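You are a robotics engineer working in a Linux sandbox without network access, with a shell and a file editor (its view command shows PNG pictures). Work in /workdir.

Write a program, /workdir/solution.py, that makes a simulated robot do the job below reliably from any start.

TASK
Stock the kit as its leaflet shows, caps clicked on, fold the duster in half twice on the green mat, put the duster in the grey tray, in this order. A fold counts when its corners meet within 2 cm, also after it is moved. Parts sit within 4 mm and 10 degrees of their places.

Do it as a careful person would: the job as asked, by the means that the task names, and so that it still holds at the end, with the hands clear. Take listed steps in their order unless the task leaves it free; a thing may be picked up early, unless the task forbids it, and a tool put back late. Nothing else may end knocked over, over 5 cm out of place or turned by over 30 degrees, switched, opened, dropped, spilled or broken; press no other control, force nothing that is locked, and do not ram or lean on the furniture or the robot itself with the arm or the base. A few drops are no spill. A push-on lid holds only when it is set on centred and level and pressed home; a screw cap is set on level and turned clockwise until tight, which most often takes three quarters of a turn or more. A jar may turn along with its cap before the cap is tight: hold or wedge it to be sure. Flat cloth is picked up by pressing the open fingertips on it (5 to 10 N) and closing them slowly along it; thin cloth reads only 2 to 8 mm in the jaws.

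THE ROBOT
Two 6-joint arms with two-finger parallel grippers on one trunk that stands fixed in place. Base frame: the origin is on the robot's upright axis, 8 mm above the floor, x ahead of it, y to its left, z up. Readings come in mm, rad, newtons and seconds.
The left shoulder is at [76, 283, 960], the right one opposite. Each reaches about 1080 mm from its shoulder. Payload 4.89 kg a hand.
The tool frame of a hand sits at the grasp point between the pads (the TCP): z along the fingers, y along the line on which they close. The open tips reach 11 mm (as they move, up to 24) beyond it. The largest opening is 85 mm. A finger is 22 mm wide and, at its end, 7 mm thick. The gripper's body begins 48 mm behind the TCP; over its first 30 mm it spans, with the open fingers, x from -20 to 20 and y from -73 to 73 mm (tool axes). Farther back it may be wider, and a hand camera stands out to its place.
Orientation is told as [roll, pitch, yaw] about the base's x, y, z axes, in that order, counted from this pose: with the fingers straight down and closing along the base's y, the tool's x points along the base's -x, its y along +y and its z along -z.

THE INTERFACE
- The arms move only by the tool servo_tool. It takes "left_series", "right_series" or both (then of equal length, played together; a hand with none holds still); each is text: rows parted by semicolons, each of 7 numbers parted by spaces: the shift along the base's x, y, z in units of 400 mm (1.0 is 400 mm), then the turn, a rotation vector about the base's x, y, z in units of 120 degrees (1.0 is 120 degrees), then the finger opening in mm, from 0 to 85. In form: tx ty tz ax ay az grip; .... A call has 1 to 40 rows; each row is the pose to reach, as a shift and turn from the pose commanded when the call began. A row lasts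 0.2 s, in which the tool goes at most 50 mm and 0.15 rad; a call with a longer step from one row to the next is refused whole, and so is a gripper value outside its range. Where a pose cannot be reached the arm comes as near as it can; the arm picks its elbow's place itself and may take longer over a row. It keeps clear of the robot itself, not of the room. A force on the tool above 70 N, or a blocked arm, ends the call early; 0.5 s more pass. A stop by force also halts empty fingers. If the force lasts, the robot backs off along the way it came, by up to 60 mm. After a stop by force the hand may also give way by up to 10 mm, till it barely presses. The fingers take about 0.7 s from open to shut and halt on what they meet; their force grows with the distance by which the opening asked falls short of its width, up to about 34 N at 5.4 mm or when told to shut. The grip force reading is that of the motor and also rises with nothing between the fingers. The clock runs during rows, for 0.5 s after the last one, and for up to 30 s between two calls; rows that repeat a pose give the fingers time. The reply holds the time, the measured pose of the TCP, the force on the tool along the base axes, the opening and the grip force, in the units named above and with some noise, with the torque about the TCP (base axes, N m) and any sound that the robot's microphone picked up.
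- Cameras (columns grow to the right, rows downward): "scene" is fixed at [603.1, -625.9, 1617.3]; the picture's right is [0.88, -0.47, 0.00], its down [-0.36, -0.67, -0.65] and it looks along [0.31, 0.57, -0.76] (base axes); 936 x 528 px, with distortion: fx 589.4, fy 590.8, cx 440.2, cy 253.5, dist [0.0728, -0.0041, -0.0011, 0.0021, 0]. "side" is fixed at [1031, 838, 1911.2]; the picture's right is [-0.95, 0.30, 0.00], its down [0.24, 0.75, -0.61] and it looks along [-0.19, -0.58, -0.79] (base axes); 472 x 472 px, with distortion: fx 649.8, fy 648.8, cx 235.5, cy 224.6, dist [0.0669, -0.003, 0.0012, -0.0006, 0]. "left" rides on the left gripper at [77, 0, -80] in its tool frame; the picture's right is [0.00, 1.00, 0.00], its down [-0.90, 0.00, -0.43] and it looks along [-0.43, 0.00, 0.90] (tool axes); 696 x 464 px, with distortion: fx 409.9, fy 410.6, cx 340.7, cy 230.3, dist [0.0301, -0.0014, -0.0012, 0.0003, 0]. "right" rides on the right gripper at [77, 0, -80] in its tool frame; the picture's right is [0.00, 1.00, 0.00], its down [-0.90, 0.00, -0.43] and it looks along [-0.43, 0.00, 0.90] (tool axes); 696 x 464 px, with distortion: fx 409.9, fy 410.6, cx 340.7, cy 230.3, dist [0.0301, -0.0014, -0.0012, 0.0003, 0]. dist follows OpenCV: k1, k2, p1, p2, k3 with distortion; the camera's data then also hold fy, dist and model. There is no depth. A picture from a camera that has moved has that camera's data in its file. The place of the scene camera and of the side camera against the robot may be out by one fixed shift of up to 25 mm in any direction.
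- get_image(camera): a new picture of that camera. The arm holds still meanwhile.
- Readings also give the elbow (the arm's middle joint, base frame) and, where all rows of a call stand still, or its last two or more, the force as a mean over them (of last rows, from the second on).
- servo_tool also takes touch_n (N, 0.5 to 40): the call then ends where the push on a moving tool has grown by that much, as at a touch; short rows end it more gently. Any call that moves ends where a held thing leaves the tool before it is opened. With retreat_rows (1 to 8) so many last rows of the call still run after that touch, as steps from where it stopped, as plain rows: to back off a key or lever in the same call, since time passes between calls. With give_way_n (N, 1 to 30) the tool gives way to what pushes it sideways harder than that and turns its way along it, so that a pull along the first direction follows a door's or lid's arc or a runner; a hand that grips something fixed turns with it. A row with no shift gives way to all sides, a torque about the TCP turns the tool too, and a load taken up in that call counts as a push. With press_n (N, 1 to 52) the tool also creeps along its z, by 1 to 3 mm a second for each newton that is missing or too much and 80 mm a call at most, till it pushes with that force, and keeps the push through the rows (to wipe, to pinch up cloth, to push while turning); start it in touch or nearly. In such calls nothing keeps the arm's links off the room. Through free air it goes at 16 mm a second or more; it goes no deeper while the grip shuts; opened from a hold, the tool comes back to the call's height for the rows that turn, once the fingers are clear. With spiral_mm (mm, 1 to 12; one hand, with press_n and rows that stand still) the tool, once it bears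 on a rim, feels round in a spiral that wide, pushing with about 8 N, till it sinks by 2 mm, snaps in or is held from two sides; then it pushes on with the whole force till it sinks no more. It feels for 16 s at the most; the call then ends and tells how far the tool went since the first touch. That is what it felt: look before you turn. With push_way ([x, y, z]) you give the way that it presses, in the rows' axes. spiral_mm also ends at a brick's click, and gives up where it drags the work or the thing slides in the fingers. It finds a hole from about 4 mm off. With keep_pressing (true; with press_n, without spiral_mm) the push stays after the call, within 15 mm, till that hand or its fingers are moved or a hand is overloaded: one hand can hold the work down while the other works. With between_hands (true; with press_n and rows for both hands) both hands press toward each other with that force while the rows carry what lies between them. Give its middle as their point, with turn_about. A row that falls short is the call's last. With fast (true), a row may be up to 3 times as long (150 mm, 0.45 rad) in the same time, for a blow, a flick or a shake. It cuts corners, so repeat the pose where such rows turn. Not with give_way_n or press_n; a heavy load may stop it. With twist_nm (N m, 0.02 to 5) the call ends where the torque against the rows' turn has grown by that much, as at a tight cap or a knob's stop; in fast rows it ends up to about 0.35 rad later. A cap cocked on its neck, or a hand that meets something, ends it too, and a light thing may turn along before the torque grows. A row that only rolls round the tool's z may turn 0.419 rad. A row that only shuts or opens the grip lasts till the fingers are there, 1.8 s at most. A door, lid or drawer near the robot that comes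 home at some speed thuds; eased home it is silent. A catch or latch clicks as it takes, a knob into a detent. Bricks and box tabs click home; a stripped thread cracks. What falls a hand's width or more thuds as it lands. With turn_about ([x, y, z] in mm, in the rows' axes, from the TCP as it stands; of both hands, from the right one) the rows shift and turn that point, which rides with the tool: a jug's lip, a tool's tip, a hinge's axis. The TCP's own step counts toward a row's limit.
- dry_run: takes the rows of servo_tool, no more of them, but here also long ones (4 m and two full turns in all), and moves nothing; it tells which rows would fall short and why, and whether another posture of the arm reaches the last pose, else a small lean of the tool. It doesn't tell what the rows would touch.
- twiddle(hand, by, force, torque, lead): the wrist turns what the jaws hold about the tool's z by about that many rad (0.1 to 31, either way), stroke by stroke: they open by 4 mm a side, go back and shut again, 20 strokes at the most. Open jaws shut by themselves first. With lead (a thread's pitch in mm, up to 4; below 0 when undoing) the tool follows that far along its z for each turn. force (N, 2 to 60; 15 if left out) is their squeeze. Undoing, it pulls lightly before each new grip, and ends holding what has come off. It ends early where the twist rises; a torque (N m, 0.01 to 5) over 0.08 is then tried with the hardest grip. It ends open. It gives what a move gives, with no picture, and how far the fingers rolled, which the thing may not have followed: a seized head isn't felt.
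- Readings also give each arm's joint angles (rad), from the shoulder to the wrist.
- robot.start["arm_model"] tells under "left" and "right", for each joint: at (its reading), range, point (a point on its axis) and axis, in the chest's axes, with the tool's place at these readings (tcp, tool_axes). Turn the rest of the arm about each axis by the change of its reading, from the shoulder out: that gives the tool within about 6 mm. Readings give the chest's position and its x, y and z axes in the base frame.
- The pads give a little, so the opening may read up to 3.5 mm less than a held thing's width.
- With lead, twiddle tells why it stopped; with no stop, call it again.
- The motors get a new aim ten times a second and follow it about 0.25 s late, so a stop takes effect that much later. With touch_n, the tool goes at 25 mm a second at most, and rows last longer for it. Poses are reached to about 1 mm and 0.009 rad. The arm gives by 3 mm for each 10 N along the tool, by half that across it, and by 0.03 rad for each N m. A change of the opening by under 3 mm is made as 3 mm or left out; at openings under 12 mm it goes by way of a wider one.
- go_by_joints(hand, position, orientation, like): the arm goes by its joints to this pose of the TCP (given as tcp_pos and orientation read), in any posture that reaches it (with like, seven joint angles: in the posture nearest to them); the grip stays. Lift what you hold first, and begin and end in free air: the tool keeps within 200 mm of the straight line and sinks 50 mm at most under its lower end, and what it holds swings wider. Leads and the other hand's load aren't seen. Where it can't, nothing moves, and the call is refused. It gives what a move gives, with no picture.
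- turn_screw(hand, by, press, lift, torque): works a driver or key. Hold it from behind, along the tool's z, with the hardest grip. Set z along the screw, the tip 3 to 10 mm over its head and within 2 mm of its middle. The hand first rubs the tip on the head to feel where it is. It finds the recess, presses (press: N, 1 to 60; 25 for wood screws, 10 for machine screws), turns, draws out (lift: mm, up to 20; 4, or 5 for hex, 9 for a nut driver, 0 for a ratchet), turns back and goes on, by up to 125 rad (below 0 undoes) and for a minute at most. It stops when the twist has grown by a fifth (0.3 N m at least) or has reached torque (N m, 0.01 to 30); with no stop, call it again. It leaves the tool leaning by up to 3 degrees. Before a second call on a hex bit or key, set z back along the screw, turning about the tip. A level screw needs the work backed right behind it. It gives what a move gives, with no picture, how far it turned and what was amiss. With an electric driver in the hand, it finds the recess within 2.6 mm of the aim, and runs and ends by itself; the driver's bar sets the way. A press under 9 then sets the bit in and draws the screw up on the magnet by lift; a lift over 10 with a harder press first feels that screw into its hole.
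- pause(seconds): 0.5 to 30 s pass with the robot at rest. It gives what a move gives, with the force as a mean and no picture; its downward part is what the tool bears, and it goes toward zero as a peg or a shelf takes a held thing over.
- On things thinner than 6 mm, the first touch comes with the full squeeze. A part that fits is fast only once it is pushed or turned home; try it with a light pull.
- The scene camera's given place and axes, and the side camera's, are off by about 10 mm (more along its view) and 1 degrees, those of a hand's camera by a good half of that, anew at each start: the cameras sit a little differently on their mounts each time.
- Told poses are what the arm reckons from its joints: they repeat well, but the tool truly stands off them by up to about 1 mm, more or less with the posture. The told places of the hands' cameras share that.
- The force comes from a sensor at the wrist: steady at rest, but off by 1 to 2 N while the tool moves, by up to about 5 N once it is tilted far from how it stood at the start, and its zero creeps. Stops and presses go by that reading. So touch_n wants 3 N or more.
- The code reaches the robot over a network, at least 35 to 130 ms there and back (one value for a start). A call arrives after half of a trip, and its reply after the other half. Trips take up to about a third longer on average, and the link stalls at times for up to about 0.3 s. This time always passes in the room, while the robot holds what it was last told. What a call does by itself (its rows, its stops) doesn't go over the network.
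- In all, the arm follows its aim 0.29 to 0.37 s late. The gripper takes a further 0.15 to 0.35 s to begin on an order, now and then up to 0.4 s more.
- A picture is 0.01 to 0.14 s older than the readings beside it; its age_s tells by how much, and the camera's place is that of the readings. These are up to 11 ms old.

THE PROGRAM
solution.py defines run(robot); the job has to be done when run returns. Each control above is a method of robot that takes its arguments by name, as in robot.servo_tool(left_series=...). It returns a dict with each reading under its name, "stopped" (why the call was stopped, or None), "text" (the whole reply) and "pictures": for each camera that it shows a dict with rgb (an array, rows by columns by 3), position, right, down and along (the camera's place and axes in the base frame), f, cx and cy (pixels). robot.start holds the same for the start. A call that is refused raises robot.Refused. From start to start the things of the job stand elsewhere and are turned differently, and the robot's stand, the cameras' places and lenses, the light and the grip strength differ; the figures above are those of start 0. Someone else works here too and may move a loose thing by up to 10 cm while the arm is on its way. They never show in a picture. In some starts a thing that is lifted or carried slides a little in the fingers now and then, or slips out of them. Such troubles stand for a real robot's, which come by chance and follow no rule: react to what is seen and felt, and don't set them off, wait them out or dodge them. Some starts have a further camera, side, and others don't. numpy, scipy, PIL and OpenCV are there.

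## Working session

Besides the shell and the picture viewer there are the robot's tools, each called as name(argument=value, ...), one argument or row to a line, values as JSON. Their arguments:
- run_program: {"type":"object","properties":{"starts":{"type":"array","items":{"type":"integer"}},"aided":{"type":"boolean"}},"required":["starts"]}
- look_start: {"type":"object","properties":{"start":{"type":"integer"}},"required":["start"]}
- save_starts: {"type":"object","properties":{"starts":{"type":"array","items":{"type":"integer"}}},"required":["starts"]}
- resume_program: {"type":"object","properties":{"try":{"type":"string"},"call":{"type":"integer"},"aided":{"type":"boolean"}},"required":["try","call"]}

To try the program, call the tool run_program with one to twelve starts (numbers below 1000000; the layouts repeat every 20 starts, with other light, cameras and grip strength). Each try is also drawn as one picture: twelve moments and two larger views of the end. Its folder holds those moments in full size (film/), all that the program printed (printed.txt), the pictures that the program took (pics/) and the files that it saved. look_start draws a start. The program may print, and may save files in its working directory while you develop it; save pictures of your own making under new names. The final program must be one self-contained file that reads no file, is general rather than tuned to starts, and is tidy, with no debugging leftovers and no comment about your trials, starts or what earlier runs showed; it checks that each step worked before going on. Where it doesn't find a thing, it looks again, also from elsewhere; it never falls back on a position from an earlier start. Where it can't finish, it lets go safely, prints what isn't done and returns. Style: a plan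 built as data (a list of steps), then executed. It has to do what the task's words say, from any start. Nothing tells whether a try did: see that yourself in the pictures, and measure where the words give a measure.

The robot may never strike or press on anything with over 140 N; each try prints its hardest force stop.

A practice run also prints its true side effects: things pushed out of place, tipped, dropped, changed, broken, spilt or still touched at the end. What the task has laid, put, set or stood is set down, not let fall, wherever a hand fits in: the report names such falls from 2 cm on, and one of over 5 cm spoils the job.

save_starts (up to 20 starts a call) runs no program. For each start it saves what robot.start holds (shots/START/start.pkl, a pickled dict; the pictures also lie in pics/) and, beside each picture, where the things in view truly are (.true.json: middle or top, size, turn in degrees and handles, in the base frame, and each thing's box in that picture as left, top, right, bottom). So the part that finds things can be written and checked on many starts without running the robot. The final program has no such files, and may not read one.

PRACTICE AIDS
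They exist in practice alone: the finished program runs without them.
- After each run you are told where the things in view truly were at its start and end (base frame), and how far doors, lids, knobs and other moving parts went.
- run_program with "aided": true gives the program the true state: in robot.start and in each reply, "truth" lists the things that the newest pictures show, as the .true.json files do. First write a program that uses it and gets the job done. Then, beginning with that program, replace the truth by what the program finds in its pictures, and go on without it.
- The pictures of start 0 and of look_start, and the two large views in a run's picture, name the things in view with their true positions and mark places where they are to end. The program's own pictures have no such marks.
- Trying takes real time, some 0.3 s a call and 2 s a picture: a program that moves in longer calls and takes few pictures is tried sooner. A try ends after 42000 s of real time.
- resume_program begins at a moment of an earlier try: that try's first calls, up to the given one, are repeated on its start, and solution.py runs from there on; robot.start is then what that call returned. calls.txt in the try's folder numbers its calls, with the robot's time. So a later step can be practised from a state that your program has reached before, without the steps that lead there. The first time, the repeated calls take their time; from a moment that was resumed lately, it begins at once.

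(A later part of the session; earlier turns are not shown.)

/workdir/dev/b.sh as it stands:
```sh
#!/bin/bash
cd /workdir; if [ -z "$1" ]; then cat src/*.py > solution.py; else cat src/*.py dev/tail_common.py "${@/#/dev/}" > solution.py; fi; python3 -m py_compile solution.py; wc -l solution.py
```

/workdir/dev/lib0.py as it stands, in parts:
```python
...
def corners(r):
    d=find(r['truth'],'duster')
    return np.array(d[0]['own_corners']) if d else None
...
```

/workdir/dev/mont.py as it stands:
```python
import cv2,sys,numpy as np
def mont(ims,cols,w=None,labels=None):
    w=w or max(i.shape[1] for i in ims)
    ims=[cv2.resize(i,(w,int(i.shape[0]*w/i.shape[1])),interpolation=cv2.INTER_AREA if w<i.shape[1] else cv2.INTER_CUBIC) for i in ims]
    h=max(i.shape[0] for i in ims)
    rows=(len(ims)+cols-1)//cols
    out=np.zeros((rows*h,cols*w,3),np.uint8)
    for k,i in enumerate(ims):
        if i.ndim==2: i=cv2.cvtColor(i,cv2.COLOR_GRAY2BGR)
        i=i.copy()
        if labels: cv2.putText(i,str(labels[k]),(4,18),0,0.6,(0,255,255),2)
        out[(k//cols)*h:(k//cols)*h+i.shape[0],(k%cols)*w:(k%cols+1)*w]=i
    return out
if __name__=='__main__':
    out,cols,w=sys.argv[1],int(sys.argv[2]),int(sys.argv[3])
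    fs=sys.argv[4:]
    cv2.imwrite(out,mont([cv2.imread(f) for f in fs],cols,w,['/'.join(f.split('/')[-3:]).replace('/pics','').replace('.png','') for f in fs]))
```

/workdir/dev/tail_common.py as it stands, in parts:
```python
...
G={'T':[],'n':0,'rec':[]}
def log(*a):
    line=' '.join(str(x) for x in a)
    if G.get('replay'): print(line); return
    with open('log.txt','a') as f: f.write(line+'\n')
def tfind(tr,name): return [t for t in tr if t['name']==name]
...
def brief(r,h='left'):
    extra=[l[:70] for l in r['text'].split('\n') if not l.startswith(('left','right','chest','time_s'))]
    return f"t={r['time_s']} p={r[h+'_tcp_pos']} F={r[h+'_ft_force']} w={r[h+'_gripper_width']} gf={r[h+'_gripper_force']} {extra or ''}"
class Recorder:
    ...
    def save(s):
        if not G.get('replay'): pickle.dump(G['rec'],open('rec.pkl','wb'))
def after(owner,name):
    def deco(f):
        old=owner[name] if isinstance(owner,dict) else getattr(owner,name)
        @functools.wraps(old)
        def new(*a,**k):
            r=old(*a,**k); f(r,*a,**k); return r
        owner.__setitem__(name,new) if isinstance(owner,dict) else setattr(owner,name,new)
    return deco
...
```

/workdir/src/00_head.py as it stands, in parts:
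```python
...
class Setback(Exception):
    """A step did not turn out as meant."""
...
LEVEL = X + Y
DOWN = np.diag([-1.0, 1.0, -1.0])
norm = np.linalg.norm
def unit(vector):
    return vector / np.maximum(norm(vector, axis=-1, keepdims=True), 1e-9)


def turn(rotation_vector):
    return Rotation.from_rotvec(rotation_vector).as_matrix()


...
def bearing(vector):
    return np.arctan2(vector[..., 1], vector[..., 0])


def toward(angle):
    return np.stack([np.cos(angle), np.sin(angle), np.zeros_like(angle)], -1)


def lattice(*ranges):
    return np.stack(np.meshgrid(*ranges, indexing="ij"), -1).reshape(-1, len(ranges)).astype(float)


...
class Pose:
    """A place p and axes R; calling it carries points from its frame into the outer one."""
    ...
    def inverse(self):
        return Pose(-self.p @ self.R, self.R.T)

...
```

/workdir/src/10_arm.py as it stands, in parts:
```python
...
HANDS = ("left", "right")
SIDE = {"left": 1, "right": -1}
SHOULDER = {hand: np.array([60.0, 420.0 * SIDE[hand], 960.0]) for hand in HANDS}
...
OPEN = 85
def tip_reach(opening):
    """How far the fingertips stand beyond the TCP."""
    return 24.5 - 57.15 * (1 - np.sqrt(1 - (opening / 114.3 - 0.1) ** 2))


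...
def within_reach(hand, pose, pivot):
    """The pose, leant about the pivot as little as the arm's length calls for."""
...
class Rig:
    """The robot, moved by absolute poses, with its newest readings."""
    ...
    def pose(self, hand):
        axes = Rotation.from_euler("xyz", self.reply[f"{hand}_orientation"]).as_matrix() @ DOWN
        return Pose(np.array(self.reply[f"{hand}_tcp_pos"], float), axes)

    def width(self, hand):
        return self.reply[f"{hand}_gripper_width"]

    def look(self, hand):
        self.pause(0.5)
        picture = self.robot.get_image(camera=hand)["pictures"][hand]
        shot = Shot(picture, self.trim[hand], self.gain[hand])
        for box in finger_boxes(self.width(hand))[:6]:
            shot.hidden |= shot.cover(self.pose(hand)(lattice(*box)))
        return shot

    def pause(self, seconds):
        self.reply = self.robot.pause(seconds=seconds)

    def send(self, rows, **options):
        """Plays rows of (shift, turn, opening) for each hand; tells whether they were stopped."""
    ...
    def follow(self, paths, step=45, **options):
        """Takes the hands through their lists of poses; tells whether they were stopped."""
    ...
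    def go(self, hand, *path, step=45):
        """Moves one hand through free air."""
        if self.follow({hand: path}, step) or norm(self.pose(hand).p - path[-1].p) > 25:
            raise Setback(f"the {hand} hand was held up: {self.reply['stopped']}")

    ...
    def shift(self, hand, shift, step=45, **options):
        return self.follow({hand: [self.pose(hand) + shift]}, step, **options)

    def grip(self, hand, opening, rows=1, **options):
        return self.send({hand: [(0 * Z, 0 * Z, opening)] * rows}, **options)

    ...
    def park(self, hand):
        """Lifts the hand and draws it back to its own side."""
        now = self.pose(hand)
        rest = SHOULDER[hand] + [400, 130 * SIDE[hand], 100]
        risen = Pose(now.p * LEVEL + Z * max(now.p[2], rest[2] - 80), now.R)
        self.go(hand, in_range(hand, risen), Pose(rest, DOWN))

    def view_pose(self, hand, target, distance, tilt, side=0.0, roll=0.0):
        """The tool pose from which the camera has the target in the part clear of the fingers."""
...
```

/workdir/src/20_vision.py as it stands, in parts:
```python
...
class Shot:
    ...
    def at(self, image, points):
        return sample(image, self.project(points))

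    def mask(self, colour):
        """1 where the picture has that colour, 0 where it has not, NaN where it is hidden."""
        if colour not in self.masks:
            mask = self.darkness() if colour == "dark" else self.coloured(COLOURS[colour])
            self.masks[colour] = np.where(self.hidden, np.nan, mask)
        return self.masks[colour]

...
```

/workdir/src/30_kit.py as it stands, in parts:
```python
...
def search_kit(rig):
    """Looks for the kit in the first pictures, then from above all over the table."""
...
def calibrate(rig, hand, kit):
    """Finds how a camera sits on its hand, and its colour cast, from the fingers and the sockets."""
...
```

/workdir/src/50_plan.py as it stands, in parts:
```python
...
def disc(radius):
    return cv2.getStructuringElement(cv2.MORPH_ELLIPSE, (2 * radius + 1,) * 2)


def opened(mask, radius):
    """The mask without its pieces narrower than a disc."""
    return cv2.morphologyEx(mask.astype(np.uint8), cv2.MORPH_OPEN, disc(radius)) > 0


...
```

View /tmp/m.png

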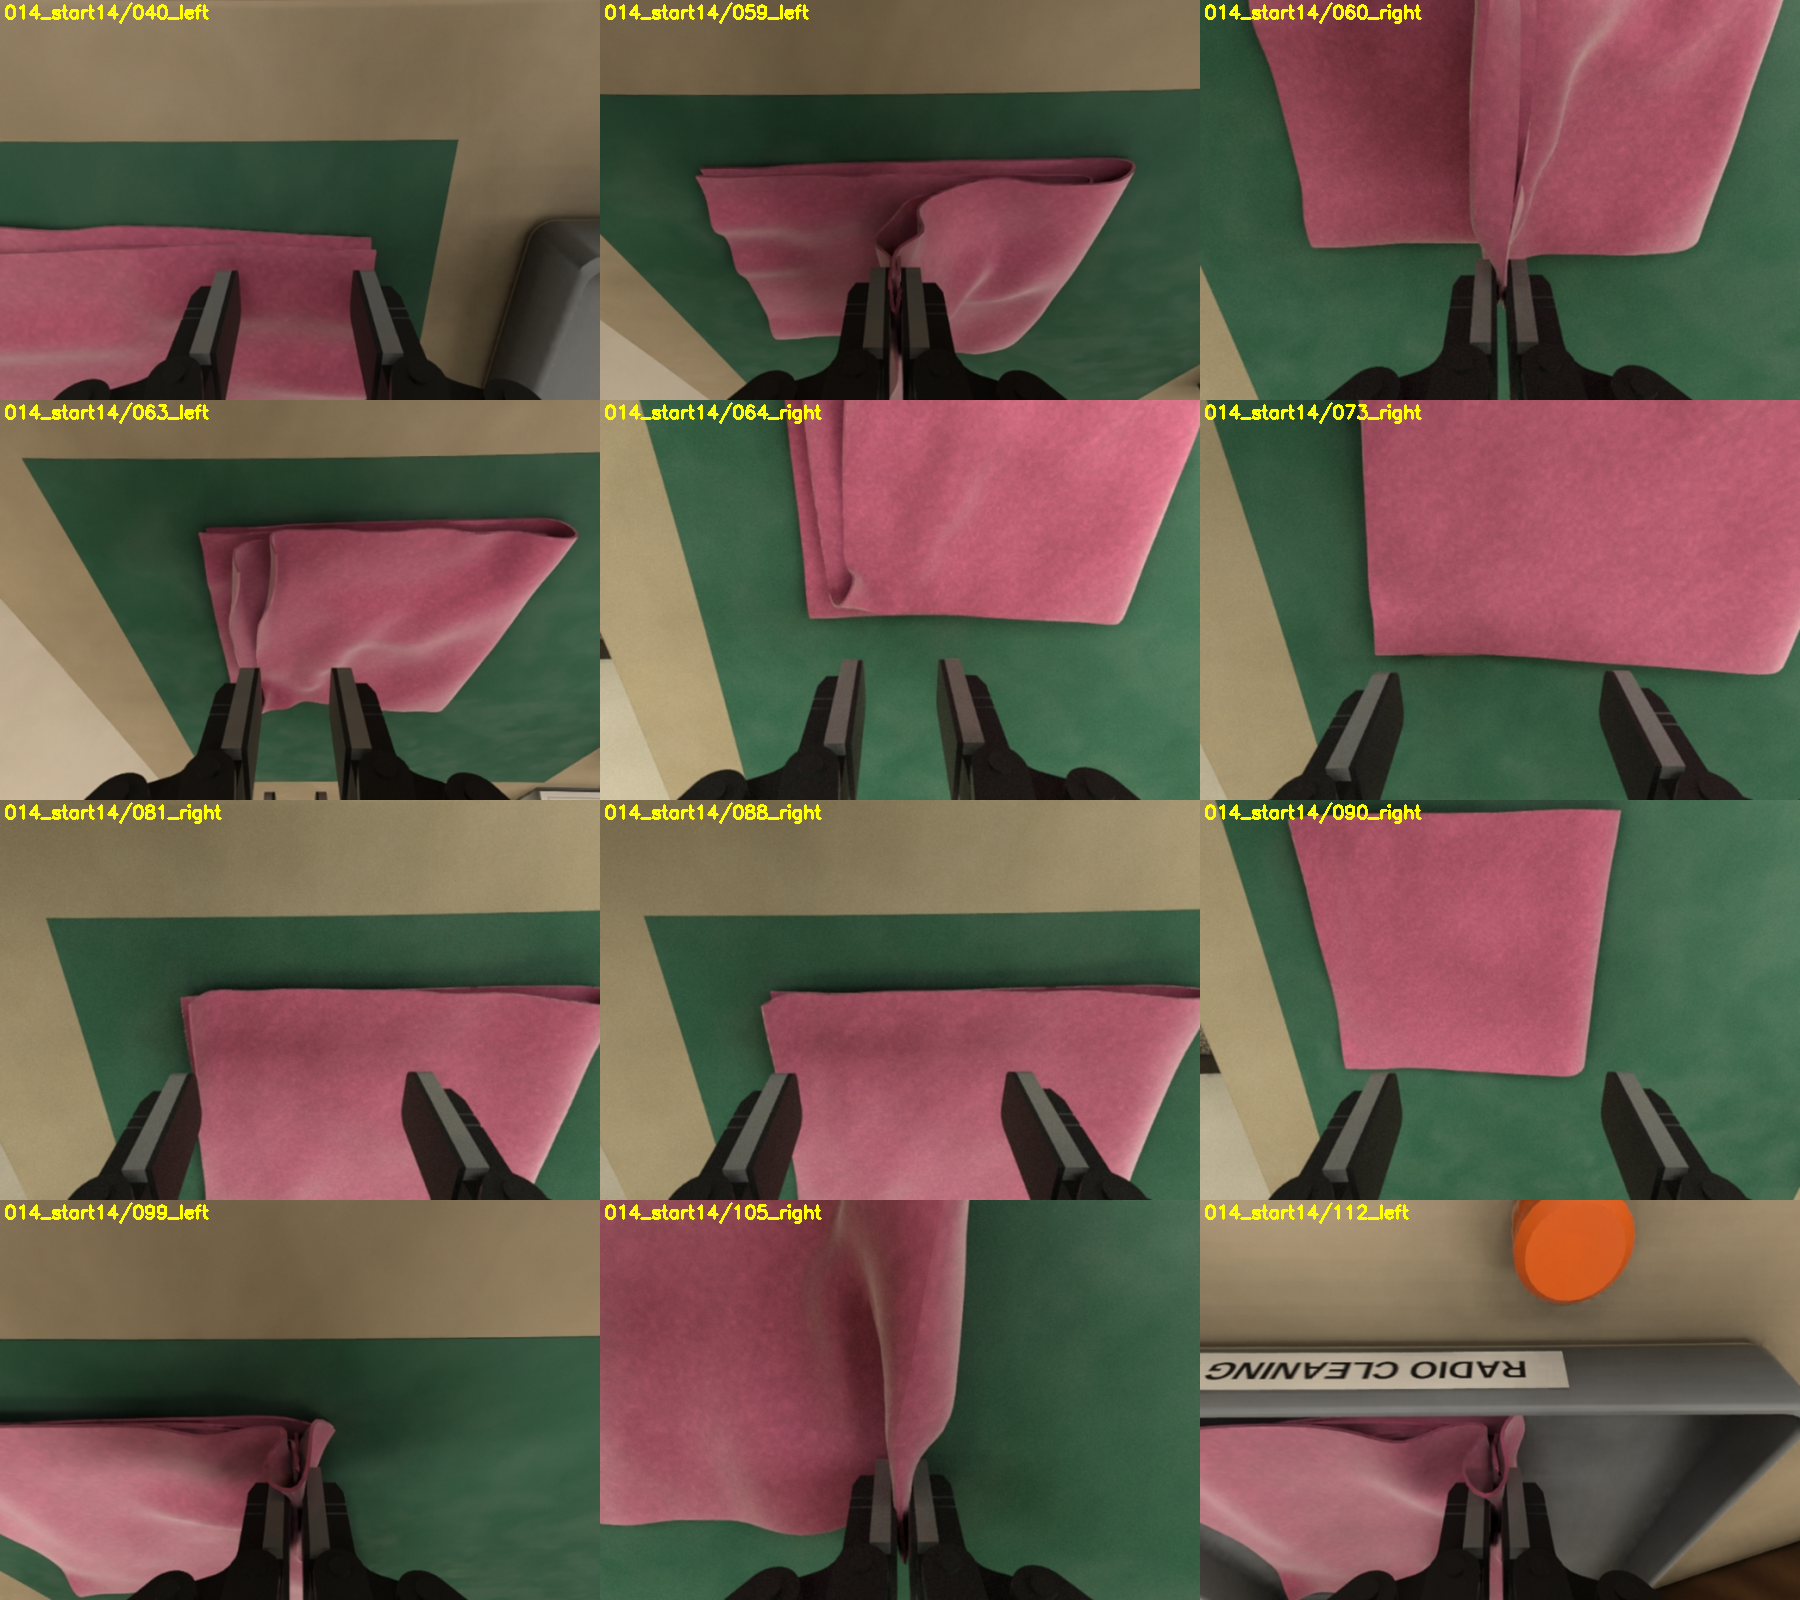

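```bash
cd /workdir && cat > src/70_cloth.py <<'E'
# -------------------------------------------------------------------------------- the duster

@dataclass(frozen=True)
class Bite:
    """How cloth is pinched at a corner.

    The outer finger is set down from_edge inside the edge, and the hand from_side inside the
    side, tilted toward that finger. The hand follows it by the share sweep of the opening.
    """
    opening: float
    from_edge: float
    from_side: float
    tilt: float = 0
    sweep: float = 0

    @property
    def depth(self):
        return self.from_edge + self.opening * (0.5 + self.sweep)


ONE_LAYER = Bite(40, 8, 12)
TWO_LAYERS = Bite(44, -3, 15, 0.07, 0.5)
SPINE = Bite(44, -5, 25, 0.1, 0.5)
LEAN_AWAY = 0.38
MAT_MARGIN = 14
MAT_GUESSES = [(60, -360), (60, -620), (-150, -360), (300, -420)]


def patch_corners(shots, frame, colour):
    """The near left, near right, far right and far left corner of the largest patch of a colour."""
    span = np.arange(-360, 360, 1.5)
    grid = lattice(span, span, [3])
    views = np.array([shot.at(shot.mask(colour), frame(grid)) for shot in shots])
    inside = ((views > 0.5).any(0) & ~(views < 0.5).any(0)).reshape(len(span), -1)
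    inside = opened(inside, 1)
    _, labels, stats, _ = cv2.connectedComponentsWithStats(cv2.dilate(np.uint8(inside), disc(8)))
    if stats[1:, 4].max(initial=0) < 4000:
        raise Setback(f"nothing {colour} is to be seen")
    points = grid[(inside & (labels == 1 + stats[1:, 4].argmax())).ravel()] * LEVEL
    angle = (cv2.minAreaRect(np.float32(points[:, :2]))[2] + 45) % 90 - 45
    diagonals = toward(np.radians(angle + np.array([135, 225, 315, 45])))
    return frame(points[np.argmax(points @ diagonals.T, 0)])


def sides(corners):
    """The lengths of the near, right, far and left side."""
    return norm(corners - np.roll(corners, -1, 0), axis=1)


def centred(corners):
    """The frame in the middle of four corners, with x from the near side to the far one."""
    ahead, leftward = np.array([[-1, -1, 1, 1], [1, -1, -1, 1]]) @ corners
    return Pose(corners.mean(0), turn(Z * bearing(ahead + np.cross(leftward, Z))))


def corner_near(shot, guess, outward, sideways):
    """The duster's corner close to a guess, given the ways out across its two edges."""
    span, ways = np.arange(-45, 46), np.array([outward, sideways])
    grid = lattice(span, span)
    pink = shot.at(shot.mask("pink"), guess + grid @ ways + 3 * Z) > 0.5
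    corner = grid[opened(pink.reshape(len(span), -1), 1).ravel()].max(0, initial=span[0])
    if np.abs(corner).max() > 36:
        raise Setback("the duster's corner is not where it should be")
    return guess + corner @ ways


def fingertips_at(hand, point, axes, opening):
    return within_reach(hand, Pose(point - axes[:, 2] * tip_reach(opening), axes), point)


class Duster:
    """The mat and the duster as last seen, and both hands' work on it."""

    def __init__(self, rig, kit):
        self.rig, self.mat = rig, kit
        self.corners = self.size = self.mat_size = None
        self.axes = {}

    def overview(self, frame, offsets, distance):
        """Pictures from above some points along a frame's x."""
        shots = []
        for target in frame(np.outer(offsets, X)):
            side = bearing(frame.R @ X) - bearing(target - SHOULDER["right"])
            self.rig.opening["right"] = OPEN
            self.rig.go("right", self.rig.view_pose("right", target, distance, 0.1, side))
            shots.append(self.rig.look("right"))
        return shots

    def find(self):
        """Finds the mat and the duster that lies open on it."""
        self.rig.park("left")
        for frame in [self.mat + self.mat.R @ [x, y, 0] for x, y in MAT_GUESSES]:
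            with suppress(Setback):
                for _ in range(3):
                    shots = self.overview(frame, (-125, 115), 450)
                    mat, aim = patch_corners(shots, frame, "green"), frame.p
                    frame = centred(mat)
                    if norm(frame.p - aim) < 25:
                        self.corners = patch_corners(shots, frame, "pink")
                        self.mat, self.mat_size = frame, sides(mat).mean()
                        self.size = sides(self.corners).mean()
                        return
        raise Setback("the duster is not to be seen on the mat")

    def inspect(self):
        self.rig.park("left")
        frame = centred(self.corners)
        self.corners = patch_corners(self.overview(frame, (-70, 70), 380), frame, "pink")

    def move(self, ways, step=45):
        """Takes the fingertips of one or both hands through their lists of points."""
        rig = self.rig
        paths = {hand: [fingertips_at(hand, point, self.axes[hand], rig.opening[hand]) for point in way]
                 for hand, way in ways.items()}
        if rig.follow(paths, step) or any(norm(rig.pose(hand).p - paths[hand][-1].p) > 15 for hand in ways):
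            raise Setback(f"a hand was held up: {rig.reply['stopped']}")

    def carry(self, grips, ahead, way, step):
        """Moves both hands together, by (ahead, up) offsets from the given places."""
        self.move({hand: [grips[hand] + ahead * along + Z * up for along, up in way] for hand in HANDS}, step)

    def rub(self, hand, openings, drift, force):
        """Sets the fingertips down and runs through the openings, drifting as the opening changes."""
        self.rig.shift(hand, -25 * Z, touch_n=4)
        rows = [(drift * (gap - openings[0]), 0 * Z, gap) for gap in np.r_[[openings[0]] * 2, openings, [openings[-1]] * 2]]
        self.rig.send({hand: rows}, press_n=force, push_way=[0, 0, -1])

    def pinch(self, hand, corner, inward, sideways, yaw, bite):
        """Pinches up the cloth at a corner; gives the place of the grip."""
        rig = self.rig
        rig.opening[hand] = bite.opening
        self.axes[hand] = turn(np.cross(inward, Z) * bite.tilt) @ turn(Z * yaw) @ DOWN
        offset = inward * (bite.from_edge + bite.opening / 2) - sideways * bite.from_side
        for force in (7, 9, 10):
            self.move({hand: [corner + offset + 80 * Z]})
            corner = corner_near(rig.look(hand), corner, -inward, sideways)
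            self.move({hand: [corner + offset + 14 * Z]})
            self.rub(hand, np.arange(bite.opening, -1, -4), -inward * bite.sweep, force)
            if rig.width(hand) > 0.8:
                return corner + inward * bite.depth - sideways * bite.from_side
            rig.shift(hand, 20 * Z)
            rig.opening[hand] = bite.opening
        raise Setback(f"the {hand} hand gets no hold of the duster")

    def fold_once(self):
        """Lifts the duster by its near corners and lays it down folded, its open side near."""
        rig, flat, scale = self.rig, centred(self.corners), self.size / 330
        leftward = unit(self.corners[0] - self.corners[1])
        ahead = np.cross(leftward, Z)
        grips = {hand: self.pinch(hand, corner, ahead, SIDE[hand] * leftward,
                                  bearing(-SIDE[hand] * leftward), ONE_LAYER)
                 for hand, corner in zip(HANDS, self.corners)}
        self.carry(grips, ahead, [(0, 70)], 30)
        half, (ahead, leftward, _) = norm(grips["left"] - grips["right"]) / 2 + 1, self.mat.R.T
        border = self.mat_size / 2 - MAT_MARGIN
        middle = self.mat([-border, border - self.size / 2, 0])
        grips = {hand: middle + SIDE[hand] * half * leftward for hand in HANDS}
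        self.axes = {hand: turn(Z * bearing(-SIDE[hand] * leftward)) @ DOWN for hand in HANDS}
        self.carry(grips, ahead, scale * np.array([(90, 250), (90, 315), (-7, 315)]), 30)
        rig.pause(2)
        self.carry(grips, ahead, scale * np.array([(-7, 290), (23, 270), (153, 145), (123, 110), (63, 45)]), 15)
        below = [corner_near(rig.look(hand), grips[hand] + SIDE[hand] * ONE_LAYER.from_side * leftward,
                             -ahead, SIDE[hand] * leftward) for hand in HANDS]
        middle, leftward = np.mean(below, 0), unit(below[0] - below[1])
        ahead = np.cross(leftward, Z)
        grips = {hand: middle + SIDE[hand] * half * leftward for hand in HANDS}
        self.carry(grips, ahead, [(34, 22), (35, 15), (44, 8)], 8)
        for hand in HANDS:
            self.rub(hand, np.r_[0, 12:45:4], -ahead / 2, 4)
        self.carry(grips, ahead, [(22, 100)], 30)
        self.corners = np.array([*below, *(corner + ahead * self.size / 2 for corner in below[::-1])])
        self.inspect()

    def take_left_side(self, bite):
        """Pinches the left side at both ends, the left hand leaning out of the right one's way."""
        ahead, leftward, _ = centred(self.corners).R.T
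        self.rig.park("right")
        near = self.pinch("left", self.corners[0], -leftward, -ahead, bearing(ahead), bite)
        self.axes["left"] = turn(-leftward * LEAN_AWAY) @ turn(Z * bearing(ahead)) @ DOWN
        self.move({"left": [near + 8 * Z]})
        far = self.pinch("right", self.corners[3], -leftward, ahead, bearing(ahead), bite)
        self.axes["right"] = turn(Z * bearing(ahead)) @ DOWN
        return {"left": near, "right": far}

    def fold_again(self):
        """Turns the left half over onto the right one and strokes its edge flat."""
        rig, (ahead, leftward, _) = self.rig, centred(self.corners).R.T
        length = sides(self.corners)[[0, 2]].mean()
        grips = self.take_left_side(TWO_LAYERS)
        self.carry(grips, -leftward, np.array([(6, 30), (54, 80), (124, 120), (169, 90), (204, 50)]) * length / 328, 12)
        ends = {"left": self.corners[1] + ahead * TWO_LAYERS.from_side}
        ends["right"] = ends["left"] + unit(self.corners[2] - self.corners[1]) * norm(grips["right"] - grips["left"])
        self.carry(ends, leftward, [(LAND, 18), (LAND, 9)], 8)
        rig.opening = dict.fromkeys(HANDS, 25)
        self.carry(ends, leftward, [(LAND - 6, 9)] * 3 + [(LAND - 6, 80)], 30)
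        rig.park("left")
        for hand in ("right", "left"):
            rig.opening["right"] = 0
            self.move({"right": [ends[hand] + leftward * (LAND + 12) + Z * up for up in (60, 16)]})
            self.rub("right", np.r_[0, 12:67:4], -leftward / 2, 5)
            rig.shift("right", 50 * Z)
        self.corners[[0, 3]] -= leftward * length / 2
        self.inspect()

    def stow(self, kit):
        """Lifts the folded duster by its spine and lays it in the tray."""
        rig, leftward = self.rig, centred(self.corners).R @ Y
        grips = self.take_left_side(SPINE)
        self.carry(grips, -leftward, [(5, 30), (50, 90), (60, 160)], 12)
        half, (ahead, leftward, _) = norm(grips["left"] - grips["right"]) / 2, kit.R.T
        grips = {hand: kit.p - SIDE[hand] * half * ahead for hand in HANDS}
        self.axes = {"left": turn(-leftward * LEAN_AWAY) @ kit.R @ DOWN, "right": kit.R @ DOWN}
        self.carry(grips, leftward, [(-200, 175), (-85, 175), (-85, 140)], 20)
        rig.pause(1)
        self.carry(grips, leftward, [(-75, 128), (-45, 110), (15, 55), (47, 14)], 10)
        rig.opening = dict.fromkeys(HANDS, 30)
        self.carry(grips, leftward, [(55, 14)] * 3 + [(55, 120)], 30)
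        self.corners = kit(lattice([-80, 80], [80, -80], [0]))[[0, 1, 3, 2]]
        self.inspect()


LAND = 70


E
cat > dev/c_common.py <<'E'
def dtruth(d):
    L=tfind(G['T'],'duster')
    if not L: return 'no truth'
    t=L[0]; C=d.mat.inverse(np.array(t['own_corners'])); K=d.mat.inverse(np.array(t['corners']))
    D=norm(C[:,None]-C,axis=2); own=d.mat.inverse(d.corners)
    err=[(o-K[norm(K-o,axis=1).argmin()])[:2].round().astype(int).tolist() for o in own]
    return f"own {C.round().astype(int).tolist()} f1 {D[0,3]:.0f} {D[1,2]:.0f} all {D.max():.0f} top {t['top_z']-d.mat.p[2]:.0f} open {t['lies_open']} sides {sides(d.corners).round().astype(int).tolist()} err {err}".replace(', ',',')
@after(Duster,'find')
def _(r,d): m=tfind(G['T'],'green mat'); log('find',G['n'],(d.mat.p-m[0]['top']).round(1) if m else '',round(d.mat_size),round(d.size),dtruth(d))
@after(Duster,'inspect')
def _(r,d,*a): log('insp',G['n'],dtruth(d))
@after(Duster,'pinch')
def _(r,d,hand,*a): log(' pinch',G['n'],hand,d.rig.width(hand),d.mat.inverse(r).round())
E
cat > dev/c1.py <<'E'
def run(robot):
    robot=Recorder(robot)
    try:
        rig=Rig(robot); rig.park('right'); kit=search_kit(rig); rig.park('left')
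        calibrate(rig,'right',kit); rig.park('right'); kit=calibrate(rig,'left',kit)
        d=Duster(rig,kit); d.find(); d.fold_once(); d.fold_again(); d.stow(kit)
        log('DONE')
    except Exception: log('FAIL',G['n'],traceback.format_exc()[-400:],brief(rig.reply),brief(rig.reply,'right')); [robot.get_image(camera=c) for c in ('left','right','scene')]
    finally: robot.save()
E
dev/b.sh c_common.py c1.py
```

```text
1476 solution.py
```

run_program(
  starts=[14,15,18,13],
  aided=true,
)

```text
start 14: the program ran to its end; ended at 171 s after 85 calls; force stops 0; side effects: none; picture: runs/027_start14/film.png
truly, at the start (base frame, mm): contact cleaner bottle middle [538.0, 260.0, 780.0], turned 92.0 degrees; screen cleaner bottle middle [615.0, 291.0, 780.0], turned -157.0 degrees; swab tube middle [932.0, 198.0, 780.0], turned -75.0 degrees; soft brush middle [700.0, 261.0, 798.0], turned -134.0 degrees; brass brush middle [744.0, 220.0, 798.0], turned -134.0 degrees; contact pen middle [787.0, 179.0, 795.0], turned -134.0 degrees; bottle cap middle [859.0, 192.0, 749.0], turned -73.0 degrees; bottle cap middle [627.0, 356.0, 749.0], turned -21.0 degrees; bottle cap middle [497.0, 128.0, 749.0], turned 77.0 degrees; pen cap middle [739.0, 336.0, 749.0], turned -98.0 degrees; duster middle [607.0, -305.0, 743.0], its own corners [[459.0, -125.0, 742.0], [419.0, -450.0, 742.0], [753.0, -479.0, 742.0], [788.0, -179.0, 742.0]], 96% lying open; green mat top [599.0, -330.0, 741.0], turned -105.0 degrees; grey tray top [628.0, 35.0, 744.0], turned -105.0 degrees; brush holder middle [744.0, 220.0, 754.0], turned -134.0 degrees; small microphone middle [754.0, 431.0, 755.0], turned -103.0 degrees; small microphone middle [646.0, 459.0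, 755.0], turned -108.0 degrees
truly, at the end (base frame, mm): contact cleaner bottle middle [538.0, 260.0, 780.0], turned 92.0 degrees; screen cleaner bottle middle [615.0, 291.0, 780.0], turned -157.0 degrees; swab tube middle [932.0, 198.0, 780.0], turned -75.0 degrees; soft brush middle [700.0, 261.0, 798.0], turned -134.0 degrees; brass brush middle [744.0, 220.0, 798.0], turned -134.0 degrees; contact pen middle [787.0, 179.0, 795.0], turned -134.0 degrees; bottle cap middle [859.0, 192.0, 749.0], turned -73.0 degrees; bottle cap middle [627.0, 356.0, 749.0], turned -21.0 degrees; bottle cap middle [497.0, 128.0, 749.0], turned 77.0 degrees; pen cap middle [739.0, 336.0, 749.0], turned -98.0 degrees; duster middle [471.0, -341.0, 746.0], its own corners [[379.0, -396.0, 753.0], [376.0, -406.0, 743.0], [377.0, -407.0, 742.0], [386.0, -351.0, 765.0]], 28% lying open; green mat top [599.0, -330.0, 741.0], turned -105.0 degrees; grey tray top [628.0, 35.0, 744.0], turned -105.0 degrees; cleaning kit middle [659.0, 27.0, 760.0], turned -105.0 degrees

start 15: the program ran to its end; ended at 177 s after 85 calls; force stops 0; side effects: none; picture: runs/027_start15/film.png
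truly, at the start (base frame, mm): contact cleaner bottle middle [660.0, 254.0, 767.0], turned -4.0 degrees; screen cleaner bottle middle [595.0, 168.0, 767.0], turned -52.0 degrees; swab tube middle [739.0, 215.0, 767.0], turned 67.0 degrees; soft brush middle [807.0, 264.0, 785.0], turned -89.0 degrees; brass brush middle [867.0, 266.0, 785.0], turned -89.0 degrees; contact pen middle [927.0, 267.0, 782.0], turned -89.0 degrees; bottle cap middle [644.0, 346.0, 736.0], turned 113.0 degrees; bottle cap middle [711.0, 392.0, 736.0], turned 151.0 degrees; bottle cap middle [785.0, 397.0, 736.0], turned -122.0 degrees; pen cap middle [999.0, 341.0, 736.0], turned -83.0 degrees; duster middle [907.0, -286.0, 729.0], its own corners [[698.0, -183.0, 729.0], [795.0, -496.0, 728.0], [1112.0, -384.0, 728.0], [1020.0, -97.0, 728.0]], 96% lying open; green mat top [896.0, -303.0, 727.0], turned -82.0 degrees; grey tray top [780.0, 44.0, 731.0], turned -82.0 degrees; small microphone middle [632.0, 442.0, 742.0], turned -85.0 degrees; spare battery pack middle [600.0, 559.0, 770.0], turned -82.0 degrees; cleaning kit middle [812.0, 49.0, 747.0], turned -82.0 degrees
truly, at the end (base frame, mm): contact cleaner bottle middle [660.0, 254.0, 767.0], turned -4.0 degrees; screen cleaner bottle middle [595.0, 168.0, 767.0], turned -52.0 degrees; swab tube middle [739.0, 215.0, 767.0], turned 67.0 degrees; soft brush middle [807.0, 264.0, 785.0], turned -89.0 degrees; brass brush middle [867.0, 266.0, 785.0], turned -89.0 degrees; contact pen middle [927.0, 267.0, 782.0], turned -89.0 degrees; bottle cap middle [644.0, 346.0, 736.0], turned 113.0 degrees; bottle cap middle [711.0, 392.0, 736.0], turned 151.0 degrees; bottle cap middle [785.0, 397.0, 736.0], turned -122.0 degrees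; pen cap middle [999.0, 341.0, 736.0], turned -83.0 degrees; duster middle [785.0, -364.0, 735.0], its own corners [[707.0, -397.0, 743.0], [720.0, -463.0, 730.0], [721.0, -461.0, 728.0], [707.0, -396.0, 737.0]], 26% lying open; green mat top [896.0, -303.0, 727.0], turned -82.0 degrees; grey tray top [780.0, 44.0, 731.0], turned -82.0 degrees; cleaning kit middle [812.0, 49.0, 747.0], turned -82.0 degrees

start 18: the program ran to its end; ended at 175 s after 85 calls; force stops 0; side effects: none; picture: runs/027_start18/film.png
truly, at the start (base frame, mm): contact cleaner bottle middle [480.0, 579.0, 784.0], turned 156.0 degrees; screen cleaner bottle middle [450.0, 515.0, 784.0], turned 2.0 degrees; swab tube middle [609.0, 621.0, 784.0], turned -115.0 degrees; soft brush middle [535.0, 520.0, 802.0], turned -93.0 degrees; brass brush middle [595.0, 517.0, 802.0], turned -93.0 degrees; contact pen middle [655.0, 514.0, 799.0], turned -93.0 degrees; bottle cap middle [356.0, 443.0, 753.0], turned 29.0 degrees; bottle cap middle [484.0, 643.0, 753.0], turned -59.0 degrees; bottle cap middle [719.0, 586.0, 753.0], turned 130.0 degrees; pen cap middle [746.0, 483.0, 753.0], turned 56.0 degrees; duster middle [649.0, -11.0, 746.0], its own corners [[436.0, 83.0, 746.0], [546.0, -225.0, 745.0], [858.0, -100.0, 745.0], [755.0, 183.0, 745.0]], 96% lying open; green mat top [645.0, -25.0, 744.0], turned -81.0 degrees; grey tray top [522.0, 319.0, 748.0], turned -81.0 degrees; brush holder middle [595.0, 517.0, 758.0], turned -93.0 degrees; small microphone middle [475.0, 732.0, 759.0], turned -79.0 degrees; small microphone middle [586.0, 751.0, 759.0], turned -77.0 degrees
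truly, at the end (base frame, mm): contact cleaner bottle middle [480.0, 579.0, 784.0], turned 156.0 degrees; screen cleaner bottle middle [450.0, 515.0, 784.0], turned 2.0 degrees; swab tube middle [609.0, 621.0, 784.0], turned -115.0 degrees; soft brush middle [535.0, 520.0, 802.0], turned -93.0 degrees; brass brush middle [595.0, 517.0, 802.0], turned -93.0 degrees; contact pen middle [655.0, 514.0, 799.0], turned -93.0 degrees; bottle cap middle [356.0, 443.0, 753.0], turned 29.0 degrees; bottle cap middle [484.0, 643.0, 753.0], turned -59.0 degrees; bottle cap middle [719.0, 586.0, 753.0], turned 130.0 degrees; pen cap middle [746.0, 483.0, 753.0], turned 56.0 degrees; duster middle [536.0, -85.0, 750.0], its own corners [[483.0, -129.0, 787.0], [480.0, -192.0, 747.0], [474.0, -188.0, 745.0], [477.0, -98.0, 765.0]], 28% lying open; green mat top [645.0, -25.0, 744.0], turned -81.0 degrees; grey tray top [522.0, 319.0, 748.0], turned -81.0 degrees; cleaning kit middle [553.0, 325.0, 764.0], turned -81.0 degrees

start 13: the program ran to its end; ended at 174 s after 85 calls; force stops 0; side effects: none; picture: runs/027_start13/film.png
truly, at the start (base frame, mm): contact cleaner bottle middle [957.0, 414.0, 766.0], turned 115.0 degrees; screen cleaner bottle middle [807.0, 367.0, 766.0], turned -23.0 degrees; swab tube middle [1098.0, 319.0, 766.0], turned -154.0 degrees; soft brush middle [945.0, 252.0, 784.0], turned -97.0 degrees; brass brush middle [1004.0, 245.0, 784.0], turned -97.0 degrees; contact pen middle [1064.0, 237.0, 781.0], turned -97.0 degrees; bottle cap middle [914.0, 328.0, 735.0], turned 20.0 degrees; bottle cap middle [781.0, 437.0, 735.0], turned 105.0 degrees; bottle cap middle [789.0, 284.0, 735.0], turned -23.0 degrees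; pen cap middle [1016.0, 309.0, 735.0], turned -173.0 degrees; duster middle [845.0, -266.0, 728.0], its own corners [[677.0, -105.0, 728.0], [675.0, -432.0, 727.0], [1011.0, -421.0, 728.0], [1010.0, -119.0, 727.0]], 97% lying open; green mat top [846.0, -266.0, 727.0], turned -100.0 degrees; grey tray top [846.0, 100.0, 730.0], turned -100.0 degrees; small microphone middle [831.0, 525.0, 741.0], turned -103.0 degrees; spare battery pack middle [837.0, 645.0, 769.0], turned -100.0 degrees
truly, at the end (base frame, mm): contact cleaner bottle middle [957.0, 414.0, 766.0], turned 115.0 degrees; screen cleaner bottle middle [807.0, 367.0, 766.0], turned -23.0 degrees; swab tube middle [1098.0, 319.0, 766.0], turned -154.0 degrees; soft brush middle [945.0, 252.0, 784.0], turned -97.0 degrees; brass brush middle [1004.0, 245.0, 784.0], turned -97.0 degrees; contact pen middle [1064.0, 237.0, 781.0], turned -97.0 degrees; bottle cap middle [914.0, 328.0, 735.0], turned 20.0 degrees; bottle cap middle [781.0, 437.0, 735.0], turned 105.0 degrees; bottle cap middle [789.0, 284.0, 735.0], turned -23.0 degrees; pen cap middle [1016.0, 309.0, 735.0], turned -173.0 degrees; duster middle [719.0, -285.0, 733.0], its own corners [[628.0, -310.0, 750.0], [629.0, -361.0, 729.0], [631.0, -362.0, 727.0], [670.0, -277.0, 752.0]], 27% lying open; green mat top [846.0, -266.0, 727.0], turned -100.0 degrees; grey tray top [846.0, 100.0, 730.0], turned -100.0 degrees; cleaning kit middle [877.0, 94.0, 746.0], turned -100.0 degrees
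```

```bash
cd /workdir && for d in runs/027*; do echo == $d; cut -c1-250 $d/log.txt | grep -vE '^ +(File|~|\^)'; done; python3 dev/mont.py /tmp/m.png 4 450 $(for d in runs/027*; do ls $d/pics/*.png | tail -5 | grep -v scene; done)
```

```text
== runs/027_start13
cal right [845.95 100.22 724.39] [-2.33  0.33 -4.62 -1.47 -0.72 -0.25] [0.87 0.84 0.88] [-0.05  0.22 -1.61] -0.1
cal left [845.38 100.12 725.09] [-0.86 -0.88 -2.81 10.9   5.11 -0.31] [1.13 1.08 1.12] [-0.62  0.12 -0.91] -0.2
find 31 [-2.5  0.7 -1.9] 412 322 own [[-192,128,3],[-136,-194,2],[193,-124,3],[138,174,2]] f1 333 336 all 460 top 24 open 0.97 sides [325,333,297,331] err [[0,-1],[1,2],[-2,2],[-1,-3]]
 pinch 37 left 2.8 [-163.  122.    0.]
 pinch 43 right 2.8 [-111. -177.    0.]
insp 64 own [[-193,196,5],[-193,-131,4],[-192,-133,2],[-194,193,2]] f1 4 3 all 329 top 13 open 0.5 sides [324,164,340,162] err [[1,-1],[-1,2],[-1,-2],[-2,1]]
 pinch 71 left 4.5 [-180.  156.    0.]
 pinch 78 right 3.5 [-52. 158.   0.]
FAIL 82 tion.py", line 1370, in fold_again
    rig.park("left")
    self.go(hand, in_range(hand, risen), Pose(rest, DOWN))
    raise Setback(f"the {hand} hand was held up: {self.reply['stopped']}")
<run_path>.Setback: the left hand was held up: None
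 t=173.5 p=[647.4, -296.2, 893.7] F=[0.2, 0.0, 0.2] w=24.8 gf=0.1  t=173.5 p=[780.3, -328.2, 828.9] F=[0.2, 0.0, -0.1] w=25.5 gf=0.1 
== runs/027_start14
cal right [627.95  34.85 740.26] [-1.22 -3.55  3.3   5.5  -1.15 10.27] [1.07 1.05 1.13] [-0.05 -0.15  0.26] 0.3
cal left [627.67  34.68 740.42] [ 0.46 -5.26 -0.86 15.16 -0.68  3.28] [1.16 1.18 1.25] [-0.33 -0.32  0.42] 0.2
find 31 [-1.2 -0.5 -0.6] 413 322 own [[-186,164,2],[-143,-161,2],[188,-105,2],[146,195,2]] f1 333 335 all 460 top 26 open 0.96 sides [325,333,300,330] err [[2,-2],[2,0],[0,1],[-2,-1]]
 pinch 37 left 2.9 [-156.  156.    0.]
 pinch 43 right 2.9 [-117. -146.    0.]
insp 64 own [[-190,200,4],[-193,-130,4],[-194,-130,2],[-195,194,2]] f1 8 2 all 330 top 12 open 0.5 sides [327,160,341,159] err [[2,-1],[0,2],[-2,-5],[-1,-3]]
 pinch 71 left 3.1 [-180.  159.    0.]
 pinch 78 right 2.4 [-53. 161.   0.]
FAIL 82 tion.py", line 1370, in fold_again
    rig.park("left")
    self.go(hand, in_range(hand, risen), Pose(rest, DOWN))
    raise Setback(f"the {hand} hand was held up: {self.reply['stopped']}")
<run_path>.Setback: the left hand was held up: None
 t=170.9 p=[400.3, -345.0, 885.6] F=[-0.1, 0.6, -0.5] w=25.2 gf=0.1  t=170.9 p=[527.8, -388.9, 841.3] F=[-0.9, -0.6, -0.5] w=25.7 gf=0.0 
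== runs/027_start15
cal right [780.01  44.22 726.42] [  7.29  -0.55  11.38 -10.18  -1.88   8.78] [1.1  1.1  1.17] [ 0.01  0.22 -0.58] 0.1
cal left [779.13  43.78 725.52] [ 1.92 -5.   -3.44 15.82  0.32  1.91] [1.09 1.09 1.18] [-0.87 -0.22 -1.48] 0.1
find 31 [-1.6 -0.5 -1.5] 413 322 own [[-177,147,3],[-125,-177,2],[204,-110,2],[153,187,2]] f1 333 336 all 460 top 25 open 0.96 sides [325,334,300,331] err [[2,-1],[1,1],[-2,1],[0,-1]]
 pinch 37 left 2.7 [-148.  140.    0.]
 pinch 43 right 2.4 [-101. -160.    0.]
insp 64 own [[-190,195,5],[-196,-132,4],[-194,-132,2],[-192,193,2]] f1 4 3 all 327 top 24 open 0.5 sides [329,164,342,162] err [[2,1],[1,0],[-1,-4],[1,0]]
 pinch 71 left 3.5 [-179.  156.    0.]
 pinch 78 right 3.5 [-51. 156.   0.]
FAIL 82 tion.py", line 1370, in fold_again
    rig.park("left")
    self.go(hand, in_range(hand, risen), Pose(rest, DOWN))
    raise Setback(f"the {hand} hand was held up: {self.reply['stopped']}")
<run_path>.Setback: the left hand was held up: None
 t=176.8 p=[711.7, -388.9, 945.0] F=[0.4, 2.1, 0.1] w=24.8 gf=0.1  t=176.8 p=[855.1, -387.0, 829.0] F=[0.1, -0.4, -0.7] w=24.3 gf=0.1 
== runs/027_start18
cal right [522.37 319.17 742.85] [-2.26 -0.62  1.52 -1.08 -8.53 -9.  ] [1.08 1.03 1.03] [ 0.37  0.17 -1.15] 0.5
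cal left [522.39 318.71 743.93] [-0.58 -2.07  0.12 -6.25  7.61 -0.37] [1.1  1.06 1.06] [ 0.39 -0.29 -0.07] 0.5
find 31 [-0.7 -1.2 -0.1] 412 321 own [[-188,142,2],[-129,-180,1],[199,-108,1],[143,188,1]] f1 334 336 all 460 top 26 open 0.96 sides [323,334,298,331] err [[2,-4],[2,0],[-1,1],[-2,-2]]
 pinch 37 left 2.3 [-158.  134.    0.]
 pinch 43 right 2.6 [-103. -164.    0.]
insp 64 own [[-191,197,3],[-191,-134,3],[-194,-132,1],[-195,193,1]] f1 7 5 all 331 top 11 open 0.5 sides [321,162,344,164] err [[-3,-6],[1,2],[-2,-4],[-1,1]]
 pinch 71 left 5.0 [-180.  155.    0.]
 pinch 78 right 3.3 [-50. 159.   0.]
FAIL 82 tion.py", line 1370, in fold_again
    rig.park("left")
    self.go(hand, in_range(hand, risen), Pose(rest, DOWN))
    raise Setback(f"the {hand} hand was held up: {self.reply['stopped']}")
<run_path>.Setback: the left hand was held up: None
 t=174.9 p=[470.6, -122.2, 917.5] F=[0.1, -0.7, -0.4] w=24.8 gf=0.0  t=174.9 p=[608.0, -108.1, 844.5] F=[-0.2, 0.0, 0.0] w=25.1 gf=0.1 
```

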